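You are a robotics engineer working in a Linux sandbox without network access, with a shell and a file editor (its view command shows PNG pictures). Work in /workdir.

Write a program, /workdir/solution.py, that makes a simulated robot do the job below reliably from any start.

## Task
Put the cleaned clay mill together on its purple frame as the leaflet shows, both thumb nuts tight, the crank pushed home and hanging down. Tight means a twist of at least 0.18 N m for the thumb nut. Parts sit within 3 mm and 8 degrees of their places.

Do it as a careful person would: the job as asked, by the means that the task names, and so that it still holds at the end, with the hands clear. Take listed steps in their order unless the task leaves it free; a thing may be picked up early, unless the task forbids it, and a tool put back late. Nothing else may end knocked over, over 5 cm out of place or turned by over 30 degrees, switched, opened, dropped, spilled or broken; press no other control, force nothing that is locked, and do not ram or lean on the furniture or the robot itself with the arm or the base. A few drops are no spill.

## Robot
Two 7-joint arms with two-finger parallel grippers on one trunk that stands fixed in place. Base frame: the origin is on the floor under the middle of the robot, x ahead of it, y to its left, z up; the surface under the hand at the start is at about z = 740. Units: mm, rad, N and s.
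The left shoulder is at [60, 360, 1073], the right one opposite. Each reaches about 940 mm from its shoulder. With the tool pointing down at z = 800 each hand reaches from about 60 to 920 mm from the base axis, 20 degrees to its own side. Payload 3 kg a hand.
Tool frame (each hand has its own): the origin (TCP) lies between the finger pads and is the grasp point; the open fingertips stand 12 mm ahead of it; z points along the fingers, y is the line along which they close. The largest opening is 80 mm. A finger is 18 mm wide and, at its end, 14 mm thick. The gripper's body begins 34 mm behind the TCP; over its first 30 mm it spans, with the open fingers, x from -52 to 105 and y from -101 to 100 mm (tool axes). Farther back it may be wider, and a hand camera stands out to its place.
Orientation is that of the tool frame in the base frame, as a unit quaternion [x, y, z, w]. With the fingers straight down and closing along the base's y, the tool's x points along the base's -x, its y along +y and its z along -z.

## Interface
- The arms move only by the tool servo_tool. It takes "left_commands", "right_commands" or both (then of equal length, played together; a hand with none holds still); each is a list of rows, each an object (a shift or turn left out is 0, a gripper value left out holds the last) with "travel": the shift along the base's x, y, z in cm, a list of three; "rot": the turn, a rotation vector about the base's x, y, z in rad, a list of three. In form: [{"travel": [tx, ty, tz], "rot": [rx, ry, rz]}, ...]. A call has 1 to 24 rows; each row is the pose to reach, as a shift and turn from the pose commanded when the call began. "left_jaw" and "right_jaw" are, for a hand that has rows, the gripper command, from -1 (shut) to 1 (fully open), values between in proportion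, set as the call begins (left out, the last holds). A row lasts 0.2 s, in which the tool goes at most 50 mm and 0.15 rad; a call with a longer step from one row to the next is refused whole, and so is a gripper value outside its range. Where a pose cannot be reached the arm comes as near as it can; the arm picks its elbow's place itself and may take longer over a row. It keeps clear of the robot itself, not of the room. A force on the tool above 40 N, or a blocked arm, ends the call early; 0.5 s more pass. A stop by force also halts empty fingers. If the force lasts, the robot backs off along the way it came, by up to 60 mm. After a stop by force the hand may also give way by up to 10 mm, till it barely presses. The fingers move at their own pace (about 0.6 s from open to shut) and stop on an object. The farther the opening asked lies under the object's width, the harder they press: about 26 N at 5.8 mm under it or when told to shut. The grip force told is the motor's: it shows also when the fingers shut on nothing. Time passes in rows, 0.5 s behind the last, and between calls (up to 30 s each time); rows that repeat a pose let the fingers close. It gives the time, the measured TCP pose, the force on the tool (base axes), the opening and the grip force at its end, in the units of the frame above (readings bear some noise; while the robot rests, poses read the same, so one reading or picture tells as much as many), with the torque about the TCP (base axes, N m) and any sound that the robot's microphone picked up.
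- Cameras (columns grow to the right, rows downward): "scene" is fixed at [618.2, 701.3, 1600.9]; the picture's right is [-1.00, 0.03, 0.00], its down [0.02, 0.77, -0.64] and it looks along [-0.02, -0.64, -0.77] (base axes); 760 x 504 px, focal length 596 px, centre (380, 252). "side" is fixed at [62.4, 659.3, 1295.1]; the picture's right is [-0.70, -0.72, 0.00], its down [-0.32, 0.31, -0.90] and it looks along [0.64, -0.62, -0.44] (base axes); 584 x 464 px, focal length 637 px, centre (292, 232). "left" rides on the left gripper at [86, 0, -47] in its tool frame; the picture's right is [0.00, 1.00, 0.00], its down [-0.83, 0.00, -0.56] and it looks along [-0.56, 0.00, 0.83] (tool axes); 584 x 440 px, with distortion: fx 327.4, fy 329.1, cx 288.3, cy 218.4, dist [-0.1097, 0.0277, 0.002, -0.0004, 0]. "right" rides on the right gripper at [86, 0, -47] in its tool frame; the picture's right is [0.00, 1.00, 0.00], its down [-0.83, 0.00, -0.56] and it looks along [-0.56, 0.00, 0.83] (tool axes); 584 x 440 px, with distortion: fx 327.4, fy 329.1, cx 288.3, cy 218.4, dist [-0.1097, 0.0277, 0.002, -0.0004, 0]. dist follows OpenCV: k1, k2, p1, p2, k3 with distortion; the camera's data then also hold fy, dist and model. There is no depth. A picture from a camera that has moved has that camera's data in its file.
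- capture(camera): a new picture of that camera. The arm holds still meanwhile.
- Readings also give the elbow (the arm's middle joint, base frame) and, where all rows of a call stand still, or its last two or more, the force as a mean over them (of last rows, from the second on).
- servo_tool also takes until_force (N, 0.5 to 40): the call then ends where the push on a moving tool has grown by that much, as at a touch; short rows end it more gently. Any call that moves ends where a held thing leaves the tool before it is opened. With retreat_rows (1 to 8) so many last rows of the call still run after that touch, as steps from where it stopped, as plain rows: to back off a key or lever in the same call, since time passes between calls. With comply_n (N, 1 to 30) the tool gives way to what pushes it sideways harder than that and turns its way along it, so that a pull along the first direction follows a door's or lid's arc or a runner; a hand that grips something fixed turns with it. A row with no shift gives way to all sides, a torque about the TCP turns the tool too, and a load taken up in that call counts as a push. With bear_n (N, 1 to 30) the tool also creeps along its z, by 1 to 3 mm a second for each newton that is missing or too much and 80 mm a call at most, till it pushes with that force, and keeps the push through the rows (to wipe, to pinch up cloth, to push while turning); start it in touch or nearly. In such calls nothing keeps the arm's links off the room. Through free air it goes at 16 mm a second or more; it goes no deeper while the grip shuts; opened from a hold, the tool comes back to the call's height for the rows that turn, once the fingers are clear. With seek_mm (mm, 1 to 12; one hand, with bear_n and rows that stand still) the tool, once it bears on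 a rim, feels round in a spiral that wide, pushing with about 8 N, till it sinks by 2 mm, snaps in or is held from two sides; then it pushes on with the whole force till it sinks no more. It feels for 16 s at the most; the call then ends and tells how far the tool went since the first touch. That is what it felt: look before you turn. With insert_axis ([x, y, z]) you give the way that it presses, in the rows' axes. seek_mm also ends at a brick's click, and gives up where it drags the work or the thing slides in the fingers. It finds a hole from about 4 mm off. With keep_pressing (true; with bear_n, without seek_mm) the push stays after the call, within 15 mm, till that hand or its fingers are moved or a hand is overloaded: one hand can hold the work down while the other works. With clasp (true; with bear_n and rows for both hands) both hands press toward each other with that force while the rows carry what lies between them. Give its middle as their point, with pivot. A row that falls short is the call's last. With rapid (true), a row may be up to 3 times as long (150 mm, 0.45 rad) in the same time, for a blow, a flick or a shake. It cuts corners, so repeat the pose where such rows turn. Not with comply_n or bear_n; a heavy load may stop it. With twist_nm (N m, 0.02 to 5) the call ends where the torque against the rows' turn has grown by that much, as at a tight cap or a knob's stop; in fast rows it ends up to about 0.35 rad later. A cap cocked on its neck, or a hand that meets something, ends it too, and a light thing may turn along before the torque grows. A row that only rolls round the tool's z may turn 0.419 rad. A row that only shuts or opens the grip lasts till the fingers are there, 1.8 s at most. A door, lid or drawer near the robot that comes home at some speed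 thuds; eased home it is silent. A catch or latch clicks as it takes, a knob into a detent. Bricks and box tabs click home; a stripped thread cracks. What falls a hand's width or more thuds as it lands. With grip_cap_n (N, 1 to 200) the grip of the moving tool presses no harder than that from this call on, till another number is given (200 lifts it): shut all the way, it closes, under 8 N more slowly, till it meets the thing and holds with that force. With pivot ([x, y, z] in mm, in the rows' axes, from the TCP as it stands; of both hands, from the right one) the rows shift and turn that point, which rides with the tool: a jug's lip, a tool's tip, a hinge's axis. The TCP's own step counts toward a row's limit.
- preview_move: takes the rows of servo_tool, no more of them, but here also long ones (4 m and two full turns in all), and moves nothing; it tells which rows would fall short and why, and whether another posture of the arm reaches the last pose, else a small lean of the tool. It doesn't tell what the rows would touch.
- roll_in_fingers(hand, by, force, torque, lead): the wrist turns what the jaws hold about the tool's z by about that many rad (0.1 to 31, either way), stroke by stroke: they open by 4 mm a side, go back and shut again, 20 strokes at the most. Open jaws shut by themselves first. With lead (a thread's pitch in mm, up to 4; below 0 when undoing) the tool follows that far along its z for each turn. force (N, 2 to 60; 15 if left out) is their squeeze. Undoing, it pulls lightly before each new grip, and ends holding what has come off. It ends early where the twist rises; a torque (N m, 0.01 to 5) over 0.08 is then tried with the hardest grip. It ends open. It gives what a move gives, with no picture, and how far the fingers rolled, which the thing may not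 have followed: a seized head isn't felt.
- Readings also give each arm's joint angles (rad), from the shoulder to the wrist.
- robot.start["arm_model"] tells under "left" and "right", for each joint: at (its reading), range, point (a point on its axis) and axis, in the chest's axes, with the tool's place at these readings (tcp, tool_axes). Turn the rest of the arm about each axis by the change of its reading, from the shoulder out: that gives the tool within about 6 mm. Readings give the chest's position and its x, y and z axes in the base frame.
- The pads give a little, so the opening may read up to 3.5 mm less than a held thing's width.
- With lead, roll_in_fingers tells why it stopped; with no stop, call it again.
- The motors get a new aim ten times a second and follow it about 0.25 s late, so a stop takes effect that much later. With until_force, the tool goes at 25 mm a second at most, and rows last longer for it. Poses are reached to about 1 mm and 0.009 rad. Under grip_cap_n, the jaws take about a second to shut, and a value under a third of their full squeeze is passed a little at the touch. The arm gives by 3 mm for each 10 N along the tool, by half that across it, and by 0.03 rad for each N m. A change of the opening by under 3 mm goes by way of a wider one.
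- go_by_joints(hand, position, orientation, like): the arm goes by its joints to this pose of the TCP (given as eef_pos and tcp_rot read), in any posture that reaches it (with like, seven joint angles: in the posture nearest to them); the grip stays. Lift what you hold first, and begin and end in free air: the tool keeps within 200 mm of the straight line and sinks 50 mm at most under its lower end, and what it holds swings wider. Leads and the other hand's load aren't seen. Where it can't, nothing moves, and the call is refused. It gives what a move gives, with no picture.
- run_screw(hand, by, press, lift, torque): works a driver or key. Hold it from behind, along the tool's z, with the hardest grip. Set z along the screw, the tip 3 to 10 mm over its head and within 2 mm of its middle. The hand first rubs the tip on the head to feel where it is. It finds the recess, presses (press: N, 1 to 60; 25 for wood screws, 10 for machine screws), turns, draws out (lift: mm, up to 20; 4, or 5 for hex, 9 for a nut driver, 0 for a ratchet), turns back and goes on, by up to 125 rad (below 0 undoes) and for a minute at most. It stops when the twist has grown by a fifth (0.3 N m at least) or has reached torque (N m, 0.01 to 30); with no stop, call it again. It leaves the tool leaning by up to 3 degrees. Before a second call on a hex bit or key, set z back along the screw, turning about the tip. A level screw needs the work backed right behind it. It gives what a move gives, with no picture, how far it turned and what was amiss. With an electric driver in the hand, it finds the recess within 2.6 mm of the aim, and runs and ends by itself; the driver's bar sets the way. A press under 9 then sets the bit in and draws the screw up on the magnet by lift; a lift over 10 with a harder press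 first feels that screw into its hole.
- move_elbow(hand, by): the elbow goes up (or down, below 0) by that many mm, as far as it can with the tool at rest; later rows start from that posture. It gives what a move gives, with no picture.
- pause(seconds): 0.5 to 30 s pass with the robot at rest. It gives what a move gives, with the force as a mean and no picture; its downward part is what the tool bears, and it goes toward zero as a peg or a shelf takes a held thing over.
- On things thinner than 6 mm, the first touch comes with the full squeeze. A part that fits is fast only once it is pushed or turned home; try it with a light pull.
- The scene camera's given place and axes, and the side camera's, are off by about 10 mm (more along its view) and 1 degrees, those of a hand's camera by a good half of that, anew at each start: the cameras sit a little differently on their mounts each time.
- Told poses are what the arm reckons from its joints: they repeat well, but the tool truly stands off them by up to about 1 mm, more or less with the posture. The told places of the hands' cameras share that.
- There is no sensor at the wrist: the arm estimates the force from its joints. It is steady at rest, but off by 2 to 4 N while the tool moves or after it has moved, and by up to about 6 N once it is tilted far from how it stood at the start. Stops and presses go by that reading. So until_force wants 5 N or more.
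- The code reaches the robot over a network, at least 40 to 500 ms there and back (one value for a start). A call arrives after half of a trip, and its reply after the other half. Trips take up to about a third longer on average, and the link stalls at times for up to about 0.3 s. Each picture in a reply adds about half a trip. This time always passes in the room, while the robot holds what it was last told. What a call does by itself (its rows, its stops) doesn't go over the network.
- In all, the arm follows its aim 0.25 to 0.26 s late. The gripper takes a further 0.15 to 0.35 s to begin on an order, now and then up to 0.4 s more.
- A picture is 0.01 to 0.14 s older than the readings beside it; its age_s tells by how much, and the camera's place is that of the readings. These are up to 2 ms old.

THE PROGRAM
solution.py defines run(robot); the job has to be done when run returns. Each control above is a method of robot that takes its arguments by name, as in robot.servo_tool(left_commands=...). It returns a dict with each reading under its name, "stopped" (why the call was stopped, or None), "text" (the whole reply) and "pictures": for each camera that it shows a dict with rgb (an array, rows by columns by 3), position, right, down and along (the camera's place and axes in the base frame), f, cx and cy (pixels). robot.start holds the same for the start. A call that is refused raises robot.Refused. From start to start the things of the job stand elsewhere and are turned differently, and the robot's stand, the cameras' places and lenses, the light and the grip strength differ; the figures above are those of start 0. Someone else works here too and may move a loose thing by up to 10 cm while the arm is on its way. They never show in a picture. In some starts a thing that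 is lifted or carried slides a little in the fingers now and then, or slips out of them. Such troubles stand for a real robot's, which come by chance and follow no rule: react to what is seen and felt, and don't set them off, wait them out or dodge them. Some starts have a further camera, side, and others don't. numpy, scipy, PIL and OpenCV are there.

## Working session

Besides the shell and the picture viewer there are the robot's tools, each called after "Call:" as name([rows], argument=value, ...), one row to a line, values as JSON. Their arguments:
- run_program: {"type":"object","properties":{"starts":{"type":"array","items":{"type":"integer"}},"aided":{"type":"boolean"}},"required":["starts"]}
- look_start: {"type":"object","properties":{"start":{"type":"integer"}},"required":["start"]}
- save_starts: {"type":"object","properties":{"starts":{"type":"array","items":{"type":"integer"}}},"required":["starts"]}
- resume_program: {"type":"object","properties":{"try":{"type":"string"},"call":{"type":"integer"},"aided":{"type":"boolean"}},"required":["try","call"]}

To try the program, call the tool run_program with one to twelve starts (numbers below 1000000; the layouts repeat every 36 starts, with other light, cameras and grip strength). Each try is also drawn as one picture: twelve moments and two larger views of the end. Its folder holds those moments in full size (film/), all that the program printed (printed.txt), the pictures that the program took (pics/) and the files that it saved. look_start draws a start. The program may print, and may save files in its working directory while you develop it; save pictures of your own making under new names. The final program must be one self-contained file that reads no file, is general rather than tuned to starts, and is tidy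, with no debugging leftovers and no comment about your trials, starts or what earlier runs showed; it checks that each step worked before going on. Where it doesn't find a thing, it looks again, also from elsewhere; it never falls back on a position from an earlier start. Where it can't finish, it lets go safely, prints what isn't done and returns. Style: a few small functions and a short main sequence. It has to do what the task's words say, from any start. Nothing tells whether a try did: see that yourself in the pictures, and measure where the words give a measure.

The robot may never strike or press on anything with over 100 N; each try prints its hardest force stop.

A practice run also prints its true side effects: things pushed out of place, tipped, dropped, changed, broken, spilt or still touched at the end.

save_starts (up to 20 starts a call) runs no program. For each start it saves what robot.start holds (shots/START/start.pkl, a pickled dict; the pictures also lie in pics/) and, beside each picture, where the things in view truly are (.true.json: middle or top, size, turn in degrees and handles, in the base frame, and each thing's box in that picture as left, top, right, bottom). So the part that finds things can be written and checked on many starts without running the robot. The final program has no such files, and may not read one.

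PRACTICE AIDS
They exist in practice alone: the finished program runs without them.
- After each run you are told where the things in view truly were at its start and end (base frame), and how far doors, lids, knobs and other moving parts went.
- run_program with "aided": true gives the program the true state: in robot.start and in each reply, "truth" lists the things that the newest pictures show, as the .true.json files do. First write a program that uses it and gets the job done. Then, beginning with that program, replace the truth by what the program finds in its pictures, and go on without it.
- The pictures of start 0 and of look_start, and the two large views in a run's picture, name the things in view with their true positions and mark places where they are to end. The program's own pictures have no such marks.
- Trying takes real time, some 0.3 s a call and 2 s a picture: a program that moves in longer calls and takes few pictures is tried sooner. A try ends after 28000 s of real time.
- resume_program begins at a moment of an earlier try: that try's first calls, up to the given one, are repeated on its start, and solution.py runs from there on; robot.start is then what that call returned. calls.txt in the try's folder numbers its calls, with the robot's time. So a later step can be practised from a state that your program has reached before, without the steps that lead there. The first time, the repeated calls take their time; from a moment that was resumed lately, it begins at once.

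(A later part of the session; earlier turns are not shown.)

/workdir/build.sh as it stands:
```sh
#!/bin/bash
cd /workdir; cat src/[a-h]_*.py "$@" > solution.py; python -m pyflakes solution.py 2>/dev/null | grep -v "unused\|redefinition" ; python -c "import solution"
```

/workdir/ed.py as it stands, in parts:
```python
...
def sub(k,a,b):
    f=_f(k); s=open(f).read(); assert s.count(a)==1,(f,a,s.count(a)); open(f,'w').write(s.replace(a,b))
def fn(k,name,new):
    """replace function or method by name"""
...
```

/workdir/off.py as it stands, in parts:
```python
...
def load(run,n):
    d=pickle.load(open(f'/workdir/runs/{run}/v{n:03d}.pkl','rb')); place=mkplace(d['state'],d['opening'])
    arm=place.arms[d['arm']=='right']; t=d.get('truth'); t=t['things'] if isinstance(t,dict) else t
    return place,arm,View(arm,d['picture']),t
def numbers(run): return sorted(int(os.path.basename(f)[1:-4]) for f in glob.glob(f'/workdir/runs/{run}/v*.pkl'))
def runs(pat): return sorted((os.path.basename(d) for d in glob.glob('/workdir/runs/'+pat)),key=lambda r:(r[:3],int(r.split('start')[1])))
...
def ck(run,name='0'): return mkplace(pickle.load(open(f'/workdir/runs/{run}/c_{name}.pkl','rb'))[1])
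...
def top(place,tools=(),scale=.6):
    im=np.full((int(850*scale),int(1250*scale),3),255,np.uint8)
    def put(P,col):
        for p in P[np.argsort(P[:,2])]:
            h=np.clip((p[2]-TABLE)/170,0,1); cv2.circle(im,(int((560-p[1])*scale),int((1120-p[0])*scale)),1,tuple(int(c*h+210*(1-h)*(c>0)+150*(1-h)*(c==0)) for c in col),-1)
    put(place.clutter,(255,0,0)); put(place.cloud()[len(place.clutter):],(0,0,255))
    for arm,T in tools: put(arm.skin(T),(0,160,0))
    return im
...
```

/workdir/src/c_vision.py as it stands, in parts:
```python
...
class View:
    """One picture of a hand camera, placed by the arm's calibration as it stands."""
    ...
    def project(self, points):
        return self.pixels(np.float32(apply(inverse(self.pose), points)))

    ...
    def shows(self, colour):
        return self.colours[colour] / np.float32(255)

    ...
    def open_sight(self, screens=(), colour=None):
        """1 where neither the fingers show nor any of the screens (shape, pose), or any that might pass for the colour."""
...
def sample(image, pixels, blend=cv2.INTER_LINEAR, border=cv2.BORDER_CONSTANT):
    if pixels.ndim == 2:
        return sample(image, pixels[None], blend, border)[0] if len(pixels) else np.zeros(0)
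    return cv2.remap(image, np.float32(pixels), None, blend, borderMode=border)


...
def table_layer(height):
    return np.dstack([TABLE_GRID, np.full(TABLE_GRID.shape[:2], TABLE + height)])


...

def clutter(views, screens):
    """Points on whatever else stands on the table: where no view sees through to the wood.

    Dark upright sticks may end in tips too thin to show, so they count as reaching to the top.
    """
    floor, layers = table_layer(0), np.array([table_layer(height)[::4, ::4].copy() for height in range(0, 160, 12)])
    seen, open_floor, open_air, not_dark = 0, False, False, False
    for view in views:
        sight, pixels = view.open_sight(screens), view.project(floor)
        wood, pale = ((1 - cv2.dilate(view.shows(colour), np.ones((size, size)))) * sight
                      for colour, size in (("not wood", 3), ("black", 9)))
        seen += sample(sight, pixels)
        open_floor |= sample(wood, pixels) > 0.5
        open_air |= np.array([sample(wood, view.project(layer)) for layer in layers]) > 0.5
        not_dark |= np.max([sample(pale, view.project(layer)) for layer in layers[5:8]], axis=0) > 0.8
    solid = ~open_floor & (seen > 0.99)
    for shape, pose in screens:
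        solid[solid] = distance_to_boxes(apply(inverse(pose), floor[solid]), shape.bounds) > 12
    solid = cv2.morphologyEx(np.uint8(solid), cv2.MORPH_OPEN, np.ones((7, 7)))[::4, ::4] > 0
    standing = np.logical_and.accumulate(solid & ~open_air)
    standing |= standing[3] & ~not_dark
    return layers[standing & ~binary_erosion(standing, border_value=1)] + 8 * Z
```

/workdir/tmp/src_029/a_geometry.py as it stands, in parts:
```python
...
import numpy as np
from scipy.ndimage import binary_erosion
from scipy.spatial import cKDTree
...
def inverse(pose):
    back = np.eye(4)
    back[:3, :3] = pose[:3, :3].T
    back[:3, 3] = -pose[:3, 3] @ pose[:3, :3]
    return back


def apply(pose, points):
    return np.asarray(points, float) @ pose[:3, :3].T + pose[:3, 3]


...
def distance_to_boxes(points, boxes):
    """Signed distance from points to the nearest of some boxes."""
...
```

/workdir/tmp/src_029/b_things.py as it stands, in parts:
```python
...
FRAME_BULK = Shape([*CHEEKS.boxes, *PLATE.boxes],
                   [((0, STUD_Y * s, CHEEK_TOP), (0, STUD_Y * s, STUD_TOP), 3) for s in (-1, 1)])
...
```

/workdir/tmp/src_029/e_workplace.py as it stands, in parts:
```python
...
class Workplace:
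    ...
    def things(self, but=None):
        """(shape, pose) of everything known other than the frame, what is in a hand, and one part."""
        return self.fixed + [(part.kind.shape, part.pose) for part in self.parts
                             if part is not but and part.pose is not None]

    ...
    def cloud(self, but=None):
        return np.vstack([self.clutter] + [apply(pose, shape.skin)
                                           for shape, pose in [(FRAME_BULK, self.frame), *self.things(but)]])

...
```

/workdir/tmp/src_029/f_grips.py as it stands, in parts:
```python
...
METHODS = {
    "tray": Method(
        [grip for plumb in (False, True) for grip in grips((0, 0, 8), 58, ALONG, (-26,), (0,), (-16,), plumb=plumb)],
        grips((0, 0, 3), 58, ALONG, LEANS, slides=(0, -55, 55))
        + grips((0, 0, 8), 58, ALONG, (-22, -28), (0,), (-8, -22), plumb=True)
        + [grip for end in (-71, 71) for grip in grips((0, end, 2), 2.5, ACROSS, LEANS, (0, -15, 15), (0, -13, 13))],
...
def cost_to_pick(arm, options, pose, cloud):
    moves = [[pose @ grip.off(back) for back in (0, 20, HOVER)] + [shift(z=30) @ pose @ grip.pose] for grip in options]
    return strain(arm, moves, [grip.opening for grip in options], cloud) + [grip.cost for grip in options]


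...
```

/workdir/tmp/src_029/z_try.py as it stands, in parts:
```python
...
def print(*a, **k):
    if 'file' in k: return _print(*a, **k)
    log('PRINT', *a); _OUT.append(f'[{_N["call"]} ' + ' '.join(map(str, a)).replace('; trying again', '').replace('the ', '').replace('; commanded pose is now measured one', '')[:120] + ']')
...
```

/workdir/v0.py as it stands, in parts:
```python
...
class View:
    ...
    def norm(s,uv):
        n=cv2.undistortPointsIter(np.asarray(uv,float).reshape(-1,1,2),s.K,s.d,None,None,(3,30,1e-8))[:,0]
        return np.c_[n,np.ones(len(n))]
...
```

```bash
cd /workdir && python - <<'EOF'
from ed import *
fn('c','clutter','''def clutter(views, screens):
    """Points on whatever else stands on the table: where no view sees through to the wood.

    Dark upright sticks may end in tips too thin to show, so they count as thicker and as reaching to the top.
    """
    floor, layers = table_layer(0), np.array([table_layer(height)[::4, ::4].copy() for height in range(0, 160, 12)])
    seen, darkness, open_floor, open_air = 0, 0, False, False
    for view in views:
        sight, pixels, above = view.open_sight(screens), view.project(floor), view.project(layers)
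        wood, pale = ((1 - cv2.dilate(view.shows(colour), np.ones((size, size)))) * sight
                      for colour, size in (("not wood", 3), ("black", 9)))
        seen += sample(sight, pixels)
        darkness += np.min([sample(sight, layer) - 99 * (sample(pale, layer) > 0.8) for layer in above[5:8]], axis=0)
        open_floor |= sample(wood, pixels) > 0.5
        open_air |= np.array([sample(wood, layer) for layer in above]) > 0.5
    solid = ~open_floor & (seen > 0.99)
    for shape, pose in screens:
        solid[solid] = distance_to_boxes(apply(inverse(pose), floor[solid]), shape.bounds) > 12
    solid = cv2.morphologyEx(np.uint8(solid), cv2.MORPH_OPEN, np.ones((7, 7)))[::4, ::4] > 0
    standing = np.logical_and.accumulate(solid & ~open_air)
    standing |= binary_dilation(standing[3] & (darkness > 0.5))
    return layers[standing & ~binary_erosion(standing, border_value=1)] + 8 * Z
''')
sub('a','from scipy.ndimage import binary_erosion','from scipy.ndimage import binary_dilation, binary_erosion')
EOF
./build.sh; cat > tmp/pens.py <<'EOF'
from off import *
R=[r for p in ('01[89]_*','02*') for r in runs(p) if os.path.exists(f'runs/{r}/c_0.pkl')]
by={}
for r in R: by[int(r.split('start')[1])%36]=r
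by[37]='020_start125'
for lay,run in sorted(by.items()):
    if lay%2!=int(os.environ['H']): continue
    place=ck(run); views=[]
    for n in numbers(run)[:16]:
        d=pickle.load(open(f'/workdir/runs/{run}/v{n:03d}.pkl','rb')); views.append(View(place.arms[d['arm']=='right'],d['picture']))
    c0=place.clutter; c1=clutter(views,[(FRAME_BULK, place.frame), *place.things()]); out=[]; f=place.frame[:2,3]
    for p in place.parts:
        if p.pose is None or p.pose[1,3]>f[1]-100: continue
        m=METHODS[p.kind.name]; res=[]
        for c in (c0,c1):
            place.clutter=c; cloud=place.cloud()
            res.append([min(cost_to_pick(a,o,p.pose,cloud).min() for a in place.arms[1:]) for o in (m.fitting,m.fetching)])
        res=np.minimum(res,99)
        if np.ptp(res,axis=0).max()>1 or res.min(1).max()>10: out.append(f'{p.kind.name} {res.round(0).astype(int).tolist()}')
    hi=c1[c1[:,2]==904]; inner=hi[(hi[:,1]>f[1]-360)&(hi[:,1]<450)&(hi[:,0]<1000)]
    print(lay,run,[round(np.linalg.norm(hi[:,:2]-f-p,axis=1).min()) for p in ((90,-405),(90,-475))],len(inner),(inner.mean(0)[:2]-f).round() if len(inner) else '',' '.join(out),flush=True)
EOF
(H=0 python - < tmp/pens.py > tmp/o0 2>&1 & H=1 python - < tmp/pens.py > tmp/o1 2>&1; wait); sort -n tmp/o0 tmp/o1 | tr '\n' ';'; ./build.sh src/y_debug.py src/z_try.py
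```

```text
0 028_start288 [11, 12] 0  ;1 029_start325 [10, 12] 6 [211. 216.] ;2 029_start326 [13, 15] 4 [220. -86.] ;3 027_start255 [10, 12] 8 [ 187. -103.] ;4 029_start328 [14, 15] 8 [222. -54.] ;5 028_start293 [13, 12] 6 [ 195. -111.] ;6 029_start330 [9, 12] 4 [231. 208.] tray [[60, 2], [73, 2]];7 028_start259 [11, 9] 4 [237. -64.] ;8 029_start332 [14, 15] 6 [171. -78.] ;9 028_start297 [10, 10] 5 [ 227. -157.] ;10 029_start334 [11, 8] 2 [239. -24.] ;11 020_start119 [14, 15] 6 [ 218. -102.] ;12 028_start264 [13, 15] 5 [ 229. -111.] tray [[3, 2], [99, 2]];13 028_start301 [11, 11] 2 [162. 272.] ;14 029_start338 [12, 14] 2 [235. 291.] ;15 027_start267 [9, 13] 6 [ 235. -106.] ;16 026_start232 [12, 9] 6 [211. -93.] ;17 029_start341 [10, 11] 6 [235. -96.] tray [[99, 3], [99, 62]];18 020_start126 [10, 8] 8 [211. -71.] ;19 027_start271 [11, 12] 7 [229. -87.] ;20 029_start344 [10, 13] 5 [213. -83.] ;21 020_start129 [9, 9] 4 [ 231. -118.] ;22 026_start238 [10, 11] 6 [ 218. -122.] ;23 029_start311 [10, 7] 6 [ 227. -113.] ;24 021_start132 [10, 9] 6 [163. 339.] ;25 018_start25 [10, 9] 4 [231. -64.] ;26 029_start350 [10, 9] 8 [213. -56.] ;28 027_start280 [12, 11] 5 [220.  -1.] ;29 022_start137 [13, 8] 8 [158. 146.] ;30 029_start354 [12, 8] 9 [205. -79.] ;31 025_start211 [10, 7] 9 [ 232. -101.] ;32 027_start284 [11, 12] 9 [ 176. -135.] ;33 025_start213 [9, 11] 8 [231. -89.] ;34 021_start142 [14, 12] 6 [209. -55.] ;35 025_start215 [10, 15] 9 [216. -86.] ;37 020_start125 [13, 10] 8 [232. -96.] tray [[99, 59], [99, 59]];
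```

Call:
run_program(starts=[341,377,344,372,365,387])

```text
start 341: the program ran to its end; ended at 1112 s after 363 calls; force stops 1, the hardest at 40 N; side effects: none; picture: runs/030_start341/film.png
truly, at the start (base frame, mm): steel roller middle [731.0, 229.0, 763.0], turned 166.0 degrees; scraper plate middle [631.0, 254.0, 771.0], turned -104.0 degrees; bearing cover middle [727.0, -265.0, 745.0], turned -68.0 degrees; steel roller middle [786.0, 215.0, 763.0], turned -14.0 degrees; scraper plate middle [674.0, 243.0, 771.0], turned -104.0 degrees; bearing cover middle [400.0, -109.0, 745.0], turned -176.0 degrees; catch tray middle [929.0, -226.0, 749.0], turned 94.0 degrees; crank handle middle [601.0, -244.0, 749.0], turned -71.0 degrees; thumb nut middle [501.0, -51.0, 748.0], turned 70.0 degrees; thumb nut middle [692.0, -188.0, 748.0], turned 98.0 degrees; black daisy bead middle [625.0, -417.0, 759.0], turned 127.0 degrees; pink round bead middle [685.0, -394.0, 756.0], turned -159.0 degrees; silver end cap middle [625.0, -463.0, 756.0], turned 90.0 degrees; yellow drum bead middle [685.0, -440.0, 757.0], turned 164.0 degrees; bead board middle [655.0, -440.0, 748.0], turned -90.0 degrees; pen blank middle [795.0, -405.0, 822.0], turned -90.0 degrees
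truly, at the end (base frame, mm): steel roller middle [718.0, 0.0, 831.0], turned 0.0 degrees; scraper plate middle [747.0, -1.0, 823.0], turned -90.0 degrees; bearing cover middle [706.0, 89.0, 851.0], turned -90.0 degrees; steel roller middle [692.0, 0.0, 831.0], turned 180.0 degrees; scraper plate middle [663.0, 0.0, 823.0], turned -90.0 degrees; bearing cover middle [706.0, -88.0, 851.0], turned -91.0 degrees; catch tray middle [705.0, 0.0, 755.0], turned -90.0 degrees; crank handle middle [690.0, -112.0, 800.0], turned -91.0 degrees; thumb nut middle [705.0, 88.0, 864.0], turned 59.0 degrees; thumb nut middle [705.0, -88.0, 864.0], turned -30.0 degrees; silver end cap middle [625.0, -463.0, 756.0], turned 90.0 degrees; black daisy bead middle [625.0, -417.0, 759.0], turned 127.0 degrees; bead board middle [655.0, -440.0, 748.0], turned -90.0 degrees; purple round bead middle [685.0, -486.0, 757.0], turned 90.0 degrees; yellow drum bead middle [685.0, -440.0, 757.0], turned 164.0 degrees; pink round bead middle [685.0, -394.0, 756.0], turned -159.0 degrees
drag32 tra rol rol [120 scraper slipped out of fingers] scr pass164 scr cov cov nut nut aside334 cra cpu 168 rss 306

start 377: the program ran to its end; ended at 1167 s after 389 calls; force stops 0; side effects: none; picture: runs/030_start377/film.png
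truly, at the start (base frame, mm): steel roller middle [731.0, 229.0, 763.0], turned 166.0 degrees; scraper plate middle [631.0, 254.0, 771.0], turned -104.0 degrees; bearing cover middle [727.0, -266.0, 745.0], turned -68.0 degrees; steel roller middle [786.0, 215.0, 763.0], turned -14.0 degrees; scraper plate middle [674.0, 243.0, 771.0], turned -104.0 degrees; bearing cover middle [400.0, -109.0, 745.0], turned -176.0 degrees; catch tray middle [929.0, -226.0, 749.0], turned 94.0 degrees; crank handle middle [601.0, -244.0, 749.0], turned -71.0 degrees; thumb nut middle [501.0, -51.0, 748.0], turned 70.0 degrees; thumb nut middle [692.0, -189.0, 748.0], turned 98.0 degrees; drying rest middle [709.0, 234.0, 750.0], turned -104.0 degrees; leaflet middle [942.0, 105.0, 873.0], turned -90.0 degrees; black daisy bead middle [625.0, -417.0, 759.0], turned 127.0 degrees; pink round bead middle [685.0, -394.0, 756.0], turned -159.0 degrees; silver end cap middle [625.0, -463.0, 756.0], turned 90.0 degrees
truly, at the end (base frame, mm): steel roller middle [718.0, 0.0, 831.0], turned 0.0 degrees; scraper plate middle [663.0, 0.0, 823.0], turned -90.0 degrees; bearing cover middle [706.0, 88.0, 851.0], turned -90.0 degrees; steel roller middle [692.0, 0.0, 831.0], turned 180.0 degrees; scraper plate middle [747.0, 0.0, 823.0], turned -90.0 degrees; bearing cover middle [705.0, -88.0, 851.0], turned 90.0 degrees; catch tray middle [705.0, 1.0, 755.0], turned 90.0 degrees; crank handle middle [690.0, -112.0, 800.0], turned -91.0 degrees; thumb nut middle [705.0, 88.0, 864.0], turned -173.0 degrees; thumb nut middle [705.0, -88.0, 864.0], turned -33.0 degrees; silver end cap middle [625.0, -463.0, 756.0], turned 90.0 degrees; black daisy bead middle [625.0, -417.0, 759.0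], turned 127.0 degrees; bead board middle [655.0, -440.0, 748.0], turned -90.0 degrees; purple round bead middle [685.0, -486.0, 757.0], turned 90.0 degrees; yellow drum bead middle [685.0, -440.0, 757.0], turned 164.0 degrees; pink round bead middle [685.0, -394.0, 756.0], turned -159.0 degrees
drag32 aside53 tra rol rol scr scr cov cov nut nut aside338 [350 crank slipped out of fingers] cra cpu 149 rss 315

start 344: the program ran to its end; ended at 1009 s after 327 calls; force stops 0; side effects: none; picture: runs/030_start344/film.png
truly, at the start (base frame, mm): steel roller middle [692.0, 289.0, 763.0], turned -174.0 degrees; scraper plate middle [590.0, 277.0, 771.0], turned -84.0 degrees; bearing cover middle [520.0, -35.0, 745.0], turned -111.0 degrees; steel roller middle [749.0, 295.0, 763.0], turned 6.0 degrees; scraper plate middle [634.0, 282.0, 771.0], turned -84.0 degrees; bearing cover middle [679.0, -207.0, 745.0], turned 12.0 degrees; catch tray middle [845.0, -157.0, 749.0], turned 92.0 degrees; crank handle middle [579.0, -199.0, 749.0], turned -83.0 degrees; thumb nut middle [557.0, 147.0, 748.0], turned -7.0 degrees; thumb nut middle [490.0, 216.0, 748.0], turned 85.0 degrees; drying rest middle [670.0, 286.0, 750.0], turned -84.0 degrees; black daisy bead middle [625.0, -367.0, 759.0], turned 127.0 degrees
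truly, at the end (base frame, mm): steel roller middle [718.0, 50.0, 831.0], turned 0.0 degrees; scraper plate middle [663.0, 51.0, 823.0], turned -90.0 degrees; bearing cover middle [705.0, 138.0, 851.0], turned -90.0 degrees; steel roller middle [691.0, 51.0, 831.0], turned -180.0 degrees; scraper plate middle [747.0, 51.0, 823.0], turned -90.0 degrees; bearing cover middle [705.0, -38.0, 851.0], turned 90.0 degrees; catch tray middle [706.0, 49.0, 755.0], turned -90.0 degrees; crank handle middle [690.0, -62.0, 800.0], turned -91.0 degrees; thumb nut middle [705.0, 138.0, 864.0], turned -70.0 degrees; thumb nut middle [705.0, -38.0, 864.0], turned -166.0 degrees; silver end cap middle [625.0, -413.0, 756.0], turned 90.0 degrees; black daisy bead middle [625.0, -367.0, 759.0], turned 127.0 degrees; bead board middle [655.0, -390.0, 748.0], turned -90.0 degrees; purple round bead middle [685.0, -436.0, 757.0], turned 90.0 degrees; yellow drum bead middle [685.0, -390.0, 757.0], turned 164.0 degrees; pink round bead middle [685.0, -344.0, 756.0], turned -159.0 degrees
aside40 tra rol rol scr scr cov cov nut nut cra cpu 98 rss 286

start 372: the program ran to its end; ended at 1070 s after 338 calls; force stops 0; side effects: none; picture: runs/030_start372/film.png
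truly, at the start (base frame, mm): steel roller middle [731.0, 227.0, 763.0], turned 171.0 degrees; scraper plate middle [629.0, 243.0, 771.0], turned -99.0 degrees; bearing cover middle [495.0, -236.0, 745.0], turned 177.0 degrees; steel roller middle [787.0, 218.0, 763.0], turned -9.0 degrees; scraper plate middle [673.0, 236.0, 771.0], turned -99.0 degrees; bearing cover middle [727.0, -257.0, 745.0], turned -1.0 degrees; catch tray middle [908.0, -343.0, 749.0], turned 171.0 degrees; crank handle middle [585.0, -302.0, 749.0], turned -79.0 degrees; thumb nut middle [628.0, 20.0, 748.0], turned 57.0 degrees; thumb nut middle [455.0, -32.0, 748.0], turned 12.0 degrees; drying rest middle [709.0, 230.0, 750.0], turned -99.0 degrees; black daisy bead middle [625.0, -467.0, 759.0], turned 127.0 degrees; leaflet middle [936.0, 40.0, 873.0], turned -90.0 degrees; pink round bead middle [685.0, -444.0, 756.0], turned -159.0 degrees; silver end cap middle [625.0, -513.0, 756.0], turned 90.0 degrees; bead board middle [655.0, -490.0, 748.0], turned -90.0 degrees
truly, at the end (base frame, mm): steel roller middle [718.0, -50.0, 831.0], turned 0.0 degrees; scraper plate middle [663.0, -50.0, 823.0], turned -90.0 degrees; bearing cover middle [705.0, -139.0, 851.0], turned 90.0 degrees; steel roller middle [692.0, -50.0, 831.0], turned 180.0 degrees; scraper plate middle [747.0, -49.0, 823.0], turned -90.0 degrees; bearing cover middle [705.0, 37.0, 851.0], turned 90.0 degrees; catch tray middle [705.0, -50.0, 755.0], turned -90.0 degrees; crank handle middle [689.0, -162.0, 800.0], turned -90.0 degrees; thumb nut middle [705.0, -138.0, 864.0], turned -68.0 degrees; thumb nut middle [705.0, 38.0, 864.0], turned -1.0 degrees; black daisy bead middle [625.0, -467.0, 759.0],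 turned 127.0 degrees; silver end cap middle [625.0, -513.0, 756.0], turned 90.0 degrees; bead board middle [655.0, -490.0, 748.0], turned -90.0 degrees; yellow drum bead middle [685.0, -490.0, 757.0], turned 164.0 degrees; pink round bead middle [685.0, -444.0, 756.0], turned -159.0 degrees; purple round bead middle [685.0, -536.0, 757.0], turned 90.0 degrees
aside39 tra rol rol scr scr cov cov nut aside263 nut cra cpu 132 rss 281

start 365: the program ran to its end; ended at 1137 s after 376 calls; force stops 0; side effects: none; picture: runs/030_start365/film.png
truly, at the start (base frame, mm): steel roller middle [681.0, 288.0, 763.0], turned -162.0 degrees; scraper plate middle [584.0, 256.0, 771.0], turned -72.0 degrees; bearing cover middle [874.0, -195.0, 745.0], turned -91.0 degrees; steel roller middle [736.0, 306.0, 763.0], turned 18.0 degrees; scraper plate middle [626.0, 270.0, 771.0], turned -72.0 degrees; bearing cover middle [572.0, -67.0, 745.0], turned -75.0 degrees; catch tray middle [807.0, -300.0, 749.0], turned 156.0 degrees; crank handle middle [531.0, -231.0, 749.0], turned -90.0 degrees; thumb nut middle [771.0, -143.0, 748.0], turned 62.0 degrees; thumb nut middle [558.0, 130.0, 748.0], turned -178.0 degrees; black daisy bead middle [625.0, -417.0, 759.0], turned 127.0 degrees; pink round bead middle [685.0, -394.0, 756.0], turned -159.0 degrees; drying rest middle [660.0, 281.0, 750.0], turned -72.0 degrees; silver end cap middle [625.0, -463.0, 756.0], turned 90.0 degrees; yellow drum bead middle [685.0, -440.0, 757.0], turned 164.0 degrees; bead board middle [655.0, -440.0, 748.0], turned -90.0 degrees
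truly, at the end (base frame, mm): steel roller middle [691.0, 0.0, 831.0], turned -180.0 degrees; scraper plate middle [663.0, 1.0, 823.0], turned -90.0 degrees; bearing cover middle [705.0, -87.0, 851.0], turned 90.0 degrees; steel roller middle [718.0, 0.0, 831.0], turned 0.0 degrees; scraper plate middle [747.0, -1.0, 823.0], turned -90.0 degrees; bearing cover middle [705.0, 88.0, 851.0], turned 90.0 degrees; catch tray middle [705.0, 0.0, 755.0], turned 90.0 degrees; crank handle middle [690.0, -112.0, 800.0], turned -90.0 degrees; thumb nut middle [705.0, -88.0, 864.0], turned -123.0 degrees; thumb nut middle [705.0, 88.0, 864.0], turned 122.0 degrees; silver end cap middle [625.0, -463.0, 756.0], turned 90.0 degrees; black daisy bead middle [625.0, -417.0, 759.0], turned 127.0 degrees; bead board middle [655.0, -440.0, 748.0], turned -90.0 degrees; purple round bead middle [685.0, -486.0, 757.0], turned 90.0 degrees; yellow drum bead middle [685.0, -440.0, 757.0], turned 164.0 degrees; pink round bead middle [685.0, -394.0, 756.0], turned -159.0 degrees
aside39 tra rol rol scr scr cov aside190 cov nut nut cra cpu 114 rss 284

start 387: the program ran to its end; ended at 1200 s after 374 calls; force stops 0; side effects: none; picture: runs/030_start387/film.png
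truly, at the start (base frame, mm): steel roller middle [612.0, 264.0, 763.0], turned -165.0 degrees; scraper plate middle [513.0, 237.0, 771.0], turned -75.0 degrees; bearing cover middle [863.0, -149.0, 745.0], turned 132.0 degrees; steel roller middle [667.0, 278.0, 763.0], turned 15.0 degrees; scraper plate middle [556.0, 249.0, 771.0], turned -75.0 degrees; bearing cover middle [668.0, -297.0, 745.0], turned 4.0 degrees; catch tray middle [813.0, -269.0, 749.0], turned 151.0 degrees; crank handle middle [540.0, -141.0, 749.0], turned -70.0 degrees; thumb nut middle [602.0, -245.0, 748.0], turned -16.0 degrees; thumb nut middle [755.0, 122.0, 748.0], turned 58.0 degrees; drying rest middle [591.0, 258.0, 750.0], turned -75.0 degrees; black daisy bead middle [625.0, -417.0, 759.0], turned 127.0 degrees; pink round bead middle [685.0, -394.0, 756.0], turned -159.0 degrees; silver end cap middle [625.0, -463.0, 756.0], turned 90.0 degrees; bead board middle [655.0, -440.0, 748.0], turned -90.0 degrees; yellow drum bead middle [685.0, -440.0, 757.0], turned 164.0 degrees
truly, at the end (base frame, mm): steel roller middle [692.0, 0.0, 831.0], turned 180.0 degrees; scraper plate middle [663.0, 1.0, 823.0], turned -90.0 degrees; bearing cover middle [705.0, -88.0, 851.0], turned -90.0 degrees; steel roller middle [718.0, -1.0, 831.0], turned 0.0 degrees; scraper plate middle [747.0, -1.0, 823.0], turned -90.0 degrees; bearing cover middle [705.0, 88.0, 851.0], turned 90.0 degrees; catch tray middle [705.0, 0.0, 755.0], turned -90.0 degrees; crank handle middle [690.0, -112.0, 800.0], turned -90.0 degrees; thumb nut middle [705.0, 88.0, 864.0], turned 151.0 degrees; thumb nut middle [705.0, -88.0, 864.0], turned 54.0 degrees; silver end cap middle [625.0, -463.0, 756.0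], turned 90.0 degrees; black daisy bead middle [625.0, -417.0, 759.0], turned 127.0 degrees; bead board middle [655.0, -440.0, 748.0], turned -90.0 degrees; purple round bead middle [685.0, -486.0, 757.0], turned 90.0 degrees; yellow drum bead middle [685.0, -440.0, 757.0], turned 164.0 degrees; pink round bead middle [685.0, -394.0, 756.0], turned -159.0 degrees
tra [61 roller slipped out of fingers] rol rol scr scr cov [200 right arm was stopped on its way: stopped in row 7 (right hand): held thing left tool] cov nut aside282 nut cra cpu 161 rss 308
```

```bash
cd /workdir; ./build.sh; grep -n "passed its limit" runs/030_start341/log.txt | cut -c1-200; n=$(grep "passed its limit" runs/030_start341/log.txt | head -1 | sed 's/#\([0-9]*\).*/\1/'); grep "^#" runs/030_start341/log.txt | awk -v n=$n '{k=substr($1,2)+0; if(k>=n-6&&k<=n+5) print}' | cut -c1-220; cat mz.py
```

```text
451:#218 t529 r 6r [  0.   -0.  -14.5] {'until_force': 8} -> [706.6, 87.9, 869.5] F [2.3, 4.0, 1.1] M [-0.18, -0.01, -0.11] o 5.3 32.9 {'stopped': 'stopped in row 6 (right hand): the force on the tool
#212 t518 r 8r [149.6  -0.2  -0. ]  -> [704.8, 87.4, 897.2] F [-0.3, 0.2, 0.7] M [-0.2, 0.15, 0.17] o 20.9 33.0 
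#214 t520 r 3r [ 0.4  0.1 -6.9]  -> [705.8, 87.9, 890.4] F [1.1, 0.8, 0.8] M [-0.14, 0.35, -0.08] o 20.9 33.0 
#216 t522 r 2r [-0.1 -0.1 -0.1]  -> [705.7, 87.9, 890.4] F [0.9, 0.7, 0.4] M [-0.08, 0.35, -0.03] o 20.9 32.6 
#217 t527 r 22r [ 0.  -0.  -7.5] {'until_force': 14} -> [706.1, 87.9, 882.9] F [-0.7, 0.8, 0.3] M [0.0, 0.08, -0.13] o 20.7 33.3 
#218 t529 r 6r [  0.   -0.  -14.5] {'until_force': 8} -> [706.6, 87.9, 869.5] F [2.3, 4.0, 1.1] M [-0.18, -0.01, -0.11] o 5.3 32.9 {'stopped': 'stopped in row 6 (right hand): the force on the tool passed its limit at 40 
#219 t531 r 5r [0. 0. 0.] {'right_jaw': -0.28} -> [706.2, 86.9, 869.5] F [1.0, 1.0, 1.4] M [-0.19, 0.48, -0.08] o 29.4 0.0 {'stops so far': '1, the hardest at 40 N'}
#220 t533 r 7r [-0.9  0.  52.9]  -> [705.2, 86.6, 922.4] F [-0.2, -0.1, -0.1] M [0.04, 0.13, -0.01] o 29.4 0.1 {'stops so far': '1, the hardest at 40 N'}
#221 t534 r 4r [-44.9  -7.8  70.5] {'right_jaw': 1.0} -> [660.0, 78.8, 992.7] F [1.2, 0.7, 1.2] M [-0.05, 0.3, 0.01] o 80.0 0.0 {'stops so far': '1, the hardest at 40 N'}
#223 t540 r 13r [-259.5 -188.7 -184.1] {'right_jaw': -0.18} -> [401.1, -109.7, 808.8] F [0.6, 0.7, 1.7] M [-0.04, 0.18, 0.08] o 32.5 0.0 {'stops so far': '1, the hardest at 40 N'}
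import re,sys,glob
for f in sorted(glob.glob(f'/workdir/runs/{sys.argv[1]}/log.txt')):
    print(f.split('/')[-2],end=''); on=False; shut=False; full=len(sys.argv)>2
    for l in open(f):
        if not l.startswith('#'): continue
        m=re.search(r"-> \[(.*?)\] F \[(.*?)\] M \[(.*?)\] o (\S+) (\S+)",l); z=float(m[1].split(',')[2]); mz=float(m[3].split(',')[2]); o=float(m[4]); g=float(m[5])
        if 'roll_in' in l:
            on=True; r=re.search(r"rolled': ([-\d.]+), 'strokes': (\d+)",l); st=re.search(r"'stopped': '([^']*)",l)
            if "'by': 3," in l: print('\n ',l.split()[0],end='')
            print(f' r{float(r[1]):.1f}{"!" if st else ""}',end='')
        elif on and g>10:
            if not shut: seq=[]; print(f' [{g:.0f}N {o}',end='')
            shut=True; seq.append((o,mz))
        elif on and shut:
            shut=False; print(f' n{len(seq)}',*(f'{int(round(a*10))%100}:{int(round((b-mz)*100))}' for a,b in seq[(-9 if full else -1):]),end=']')
        elif on and '53.]' in l: on=False
    print()
```

```bash
cd /workdir; ./build.sh src/y_debug.py src/z_try.py
```

```text
(no output)
```

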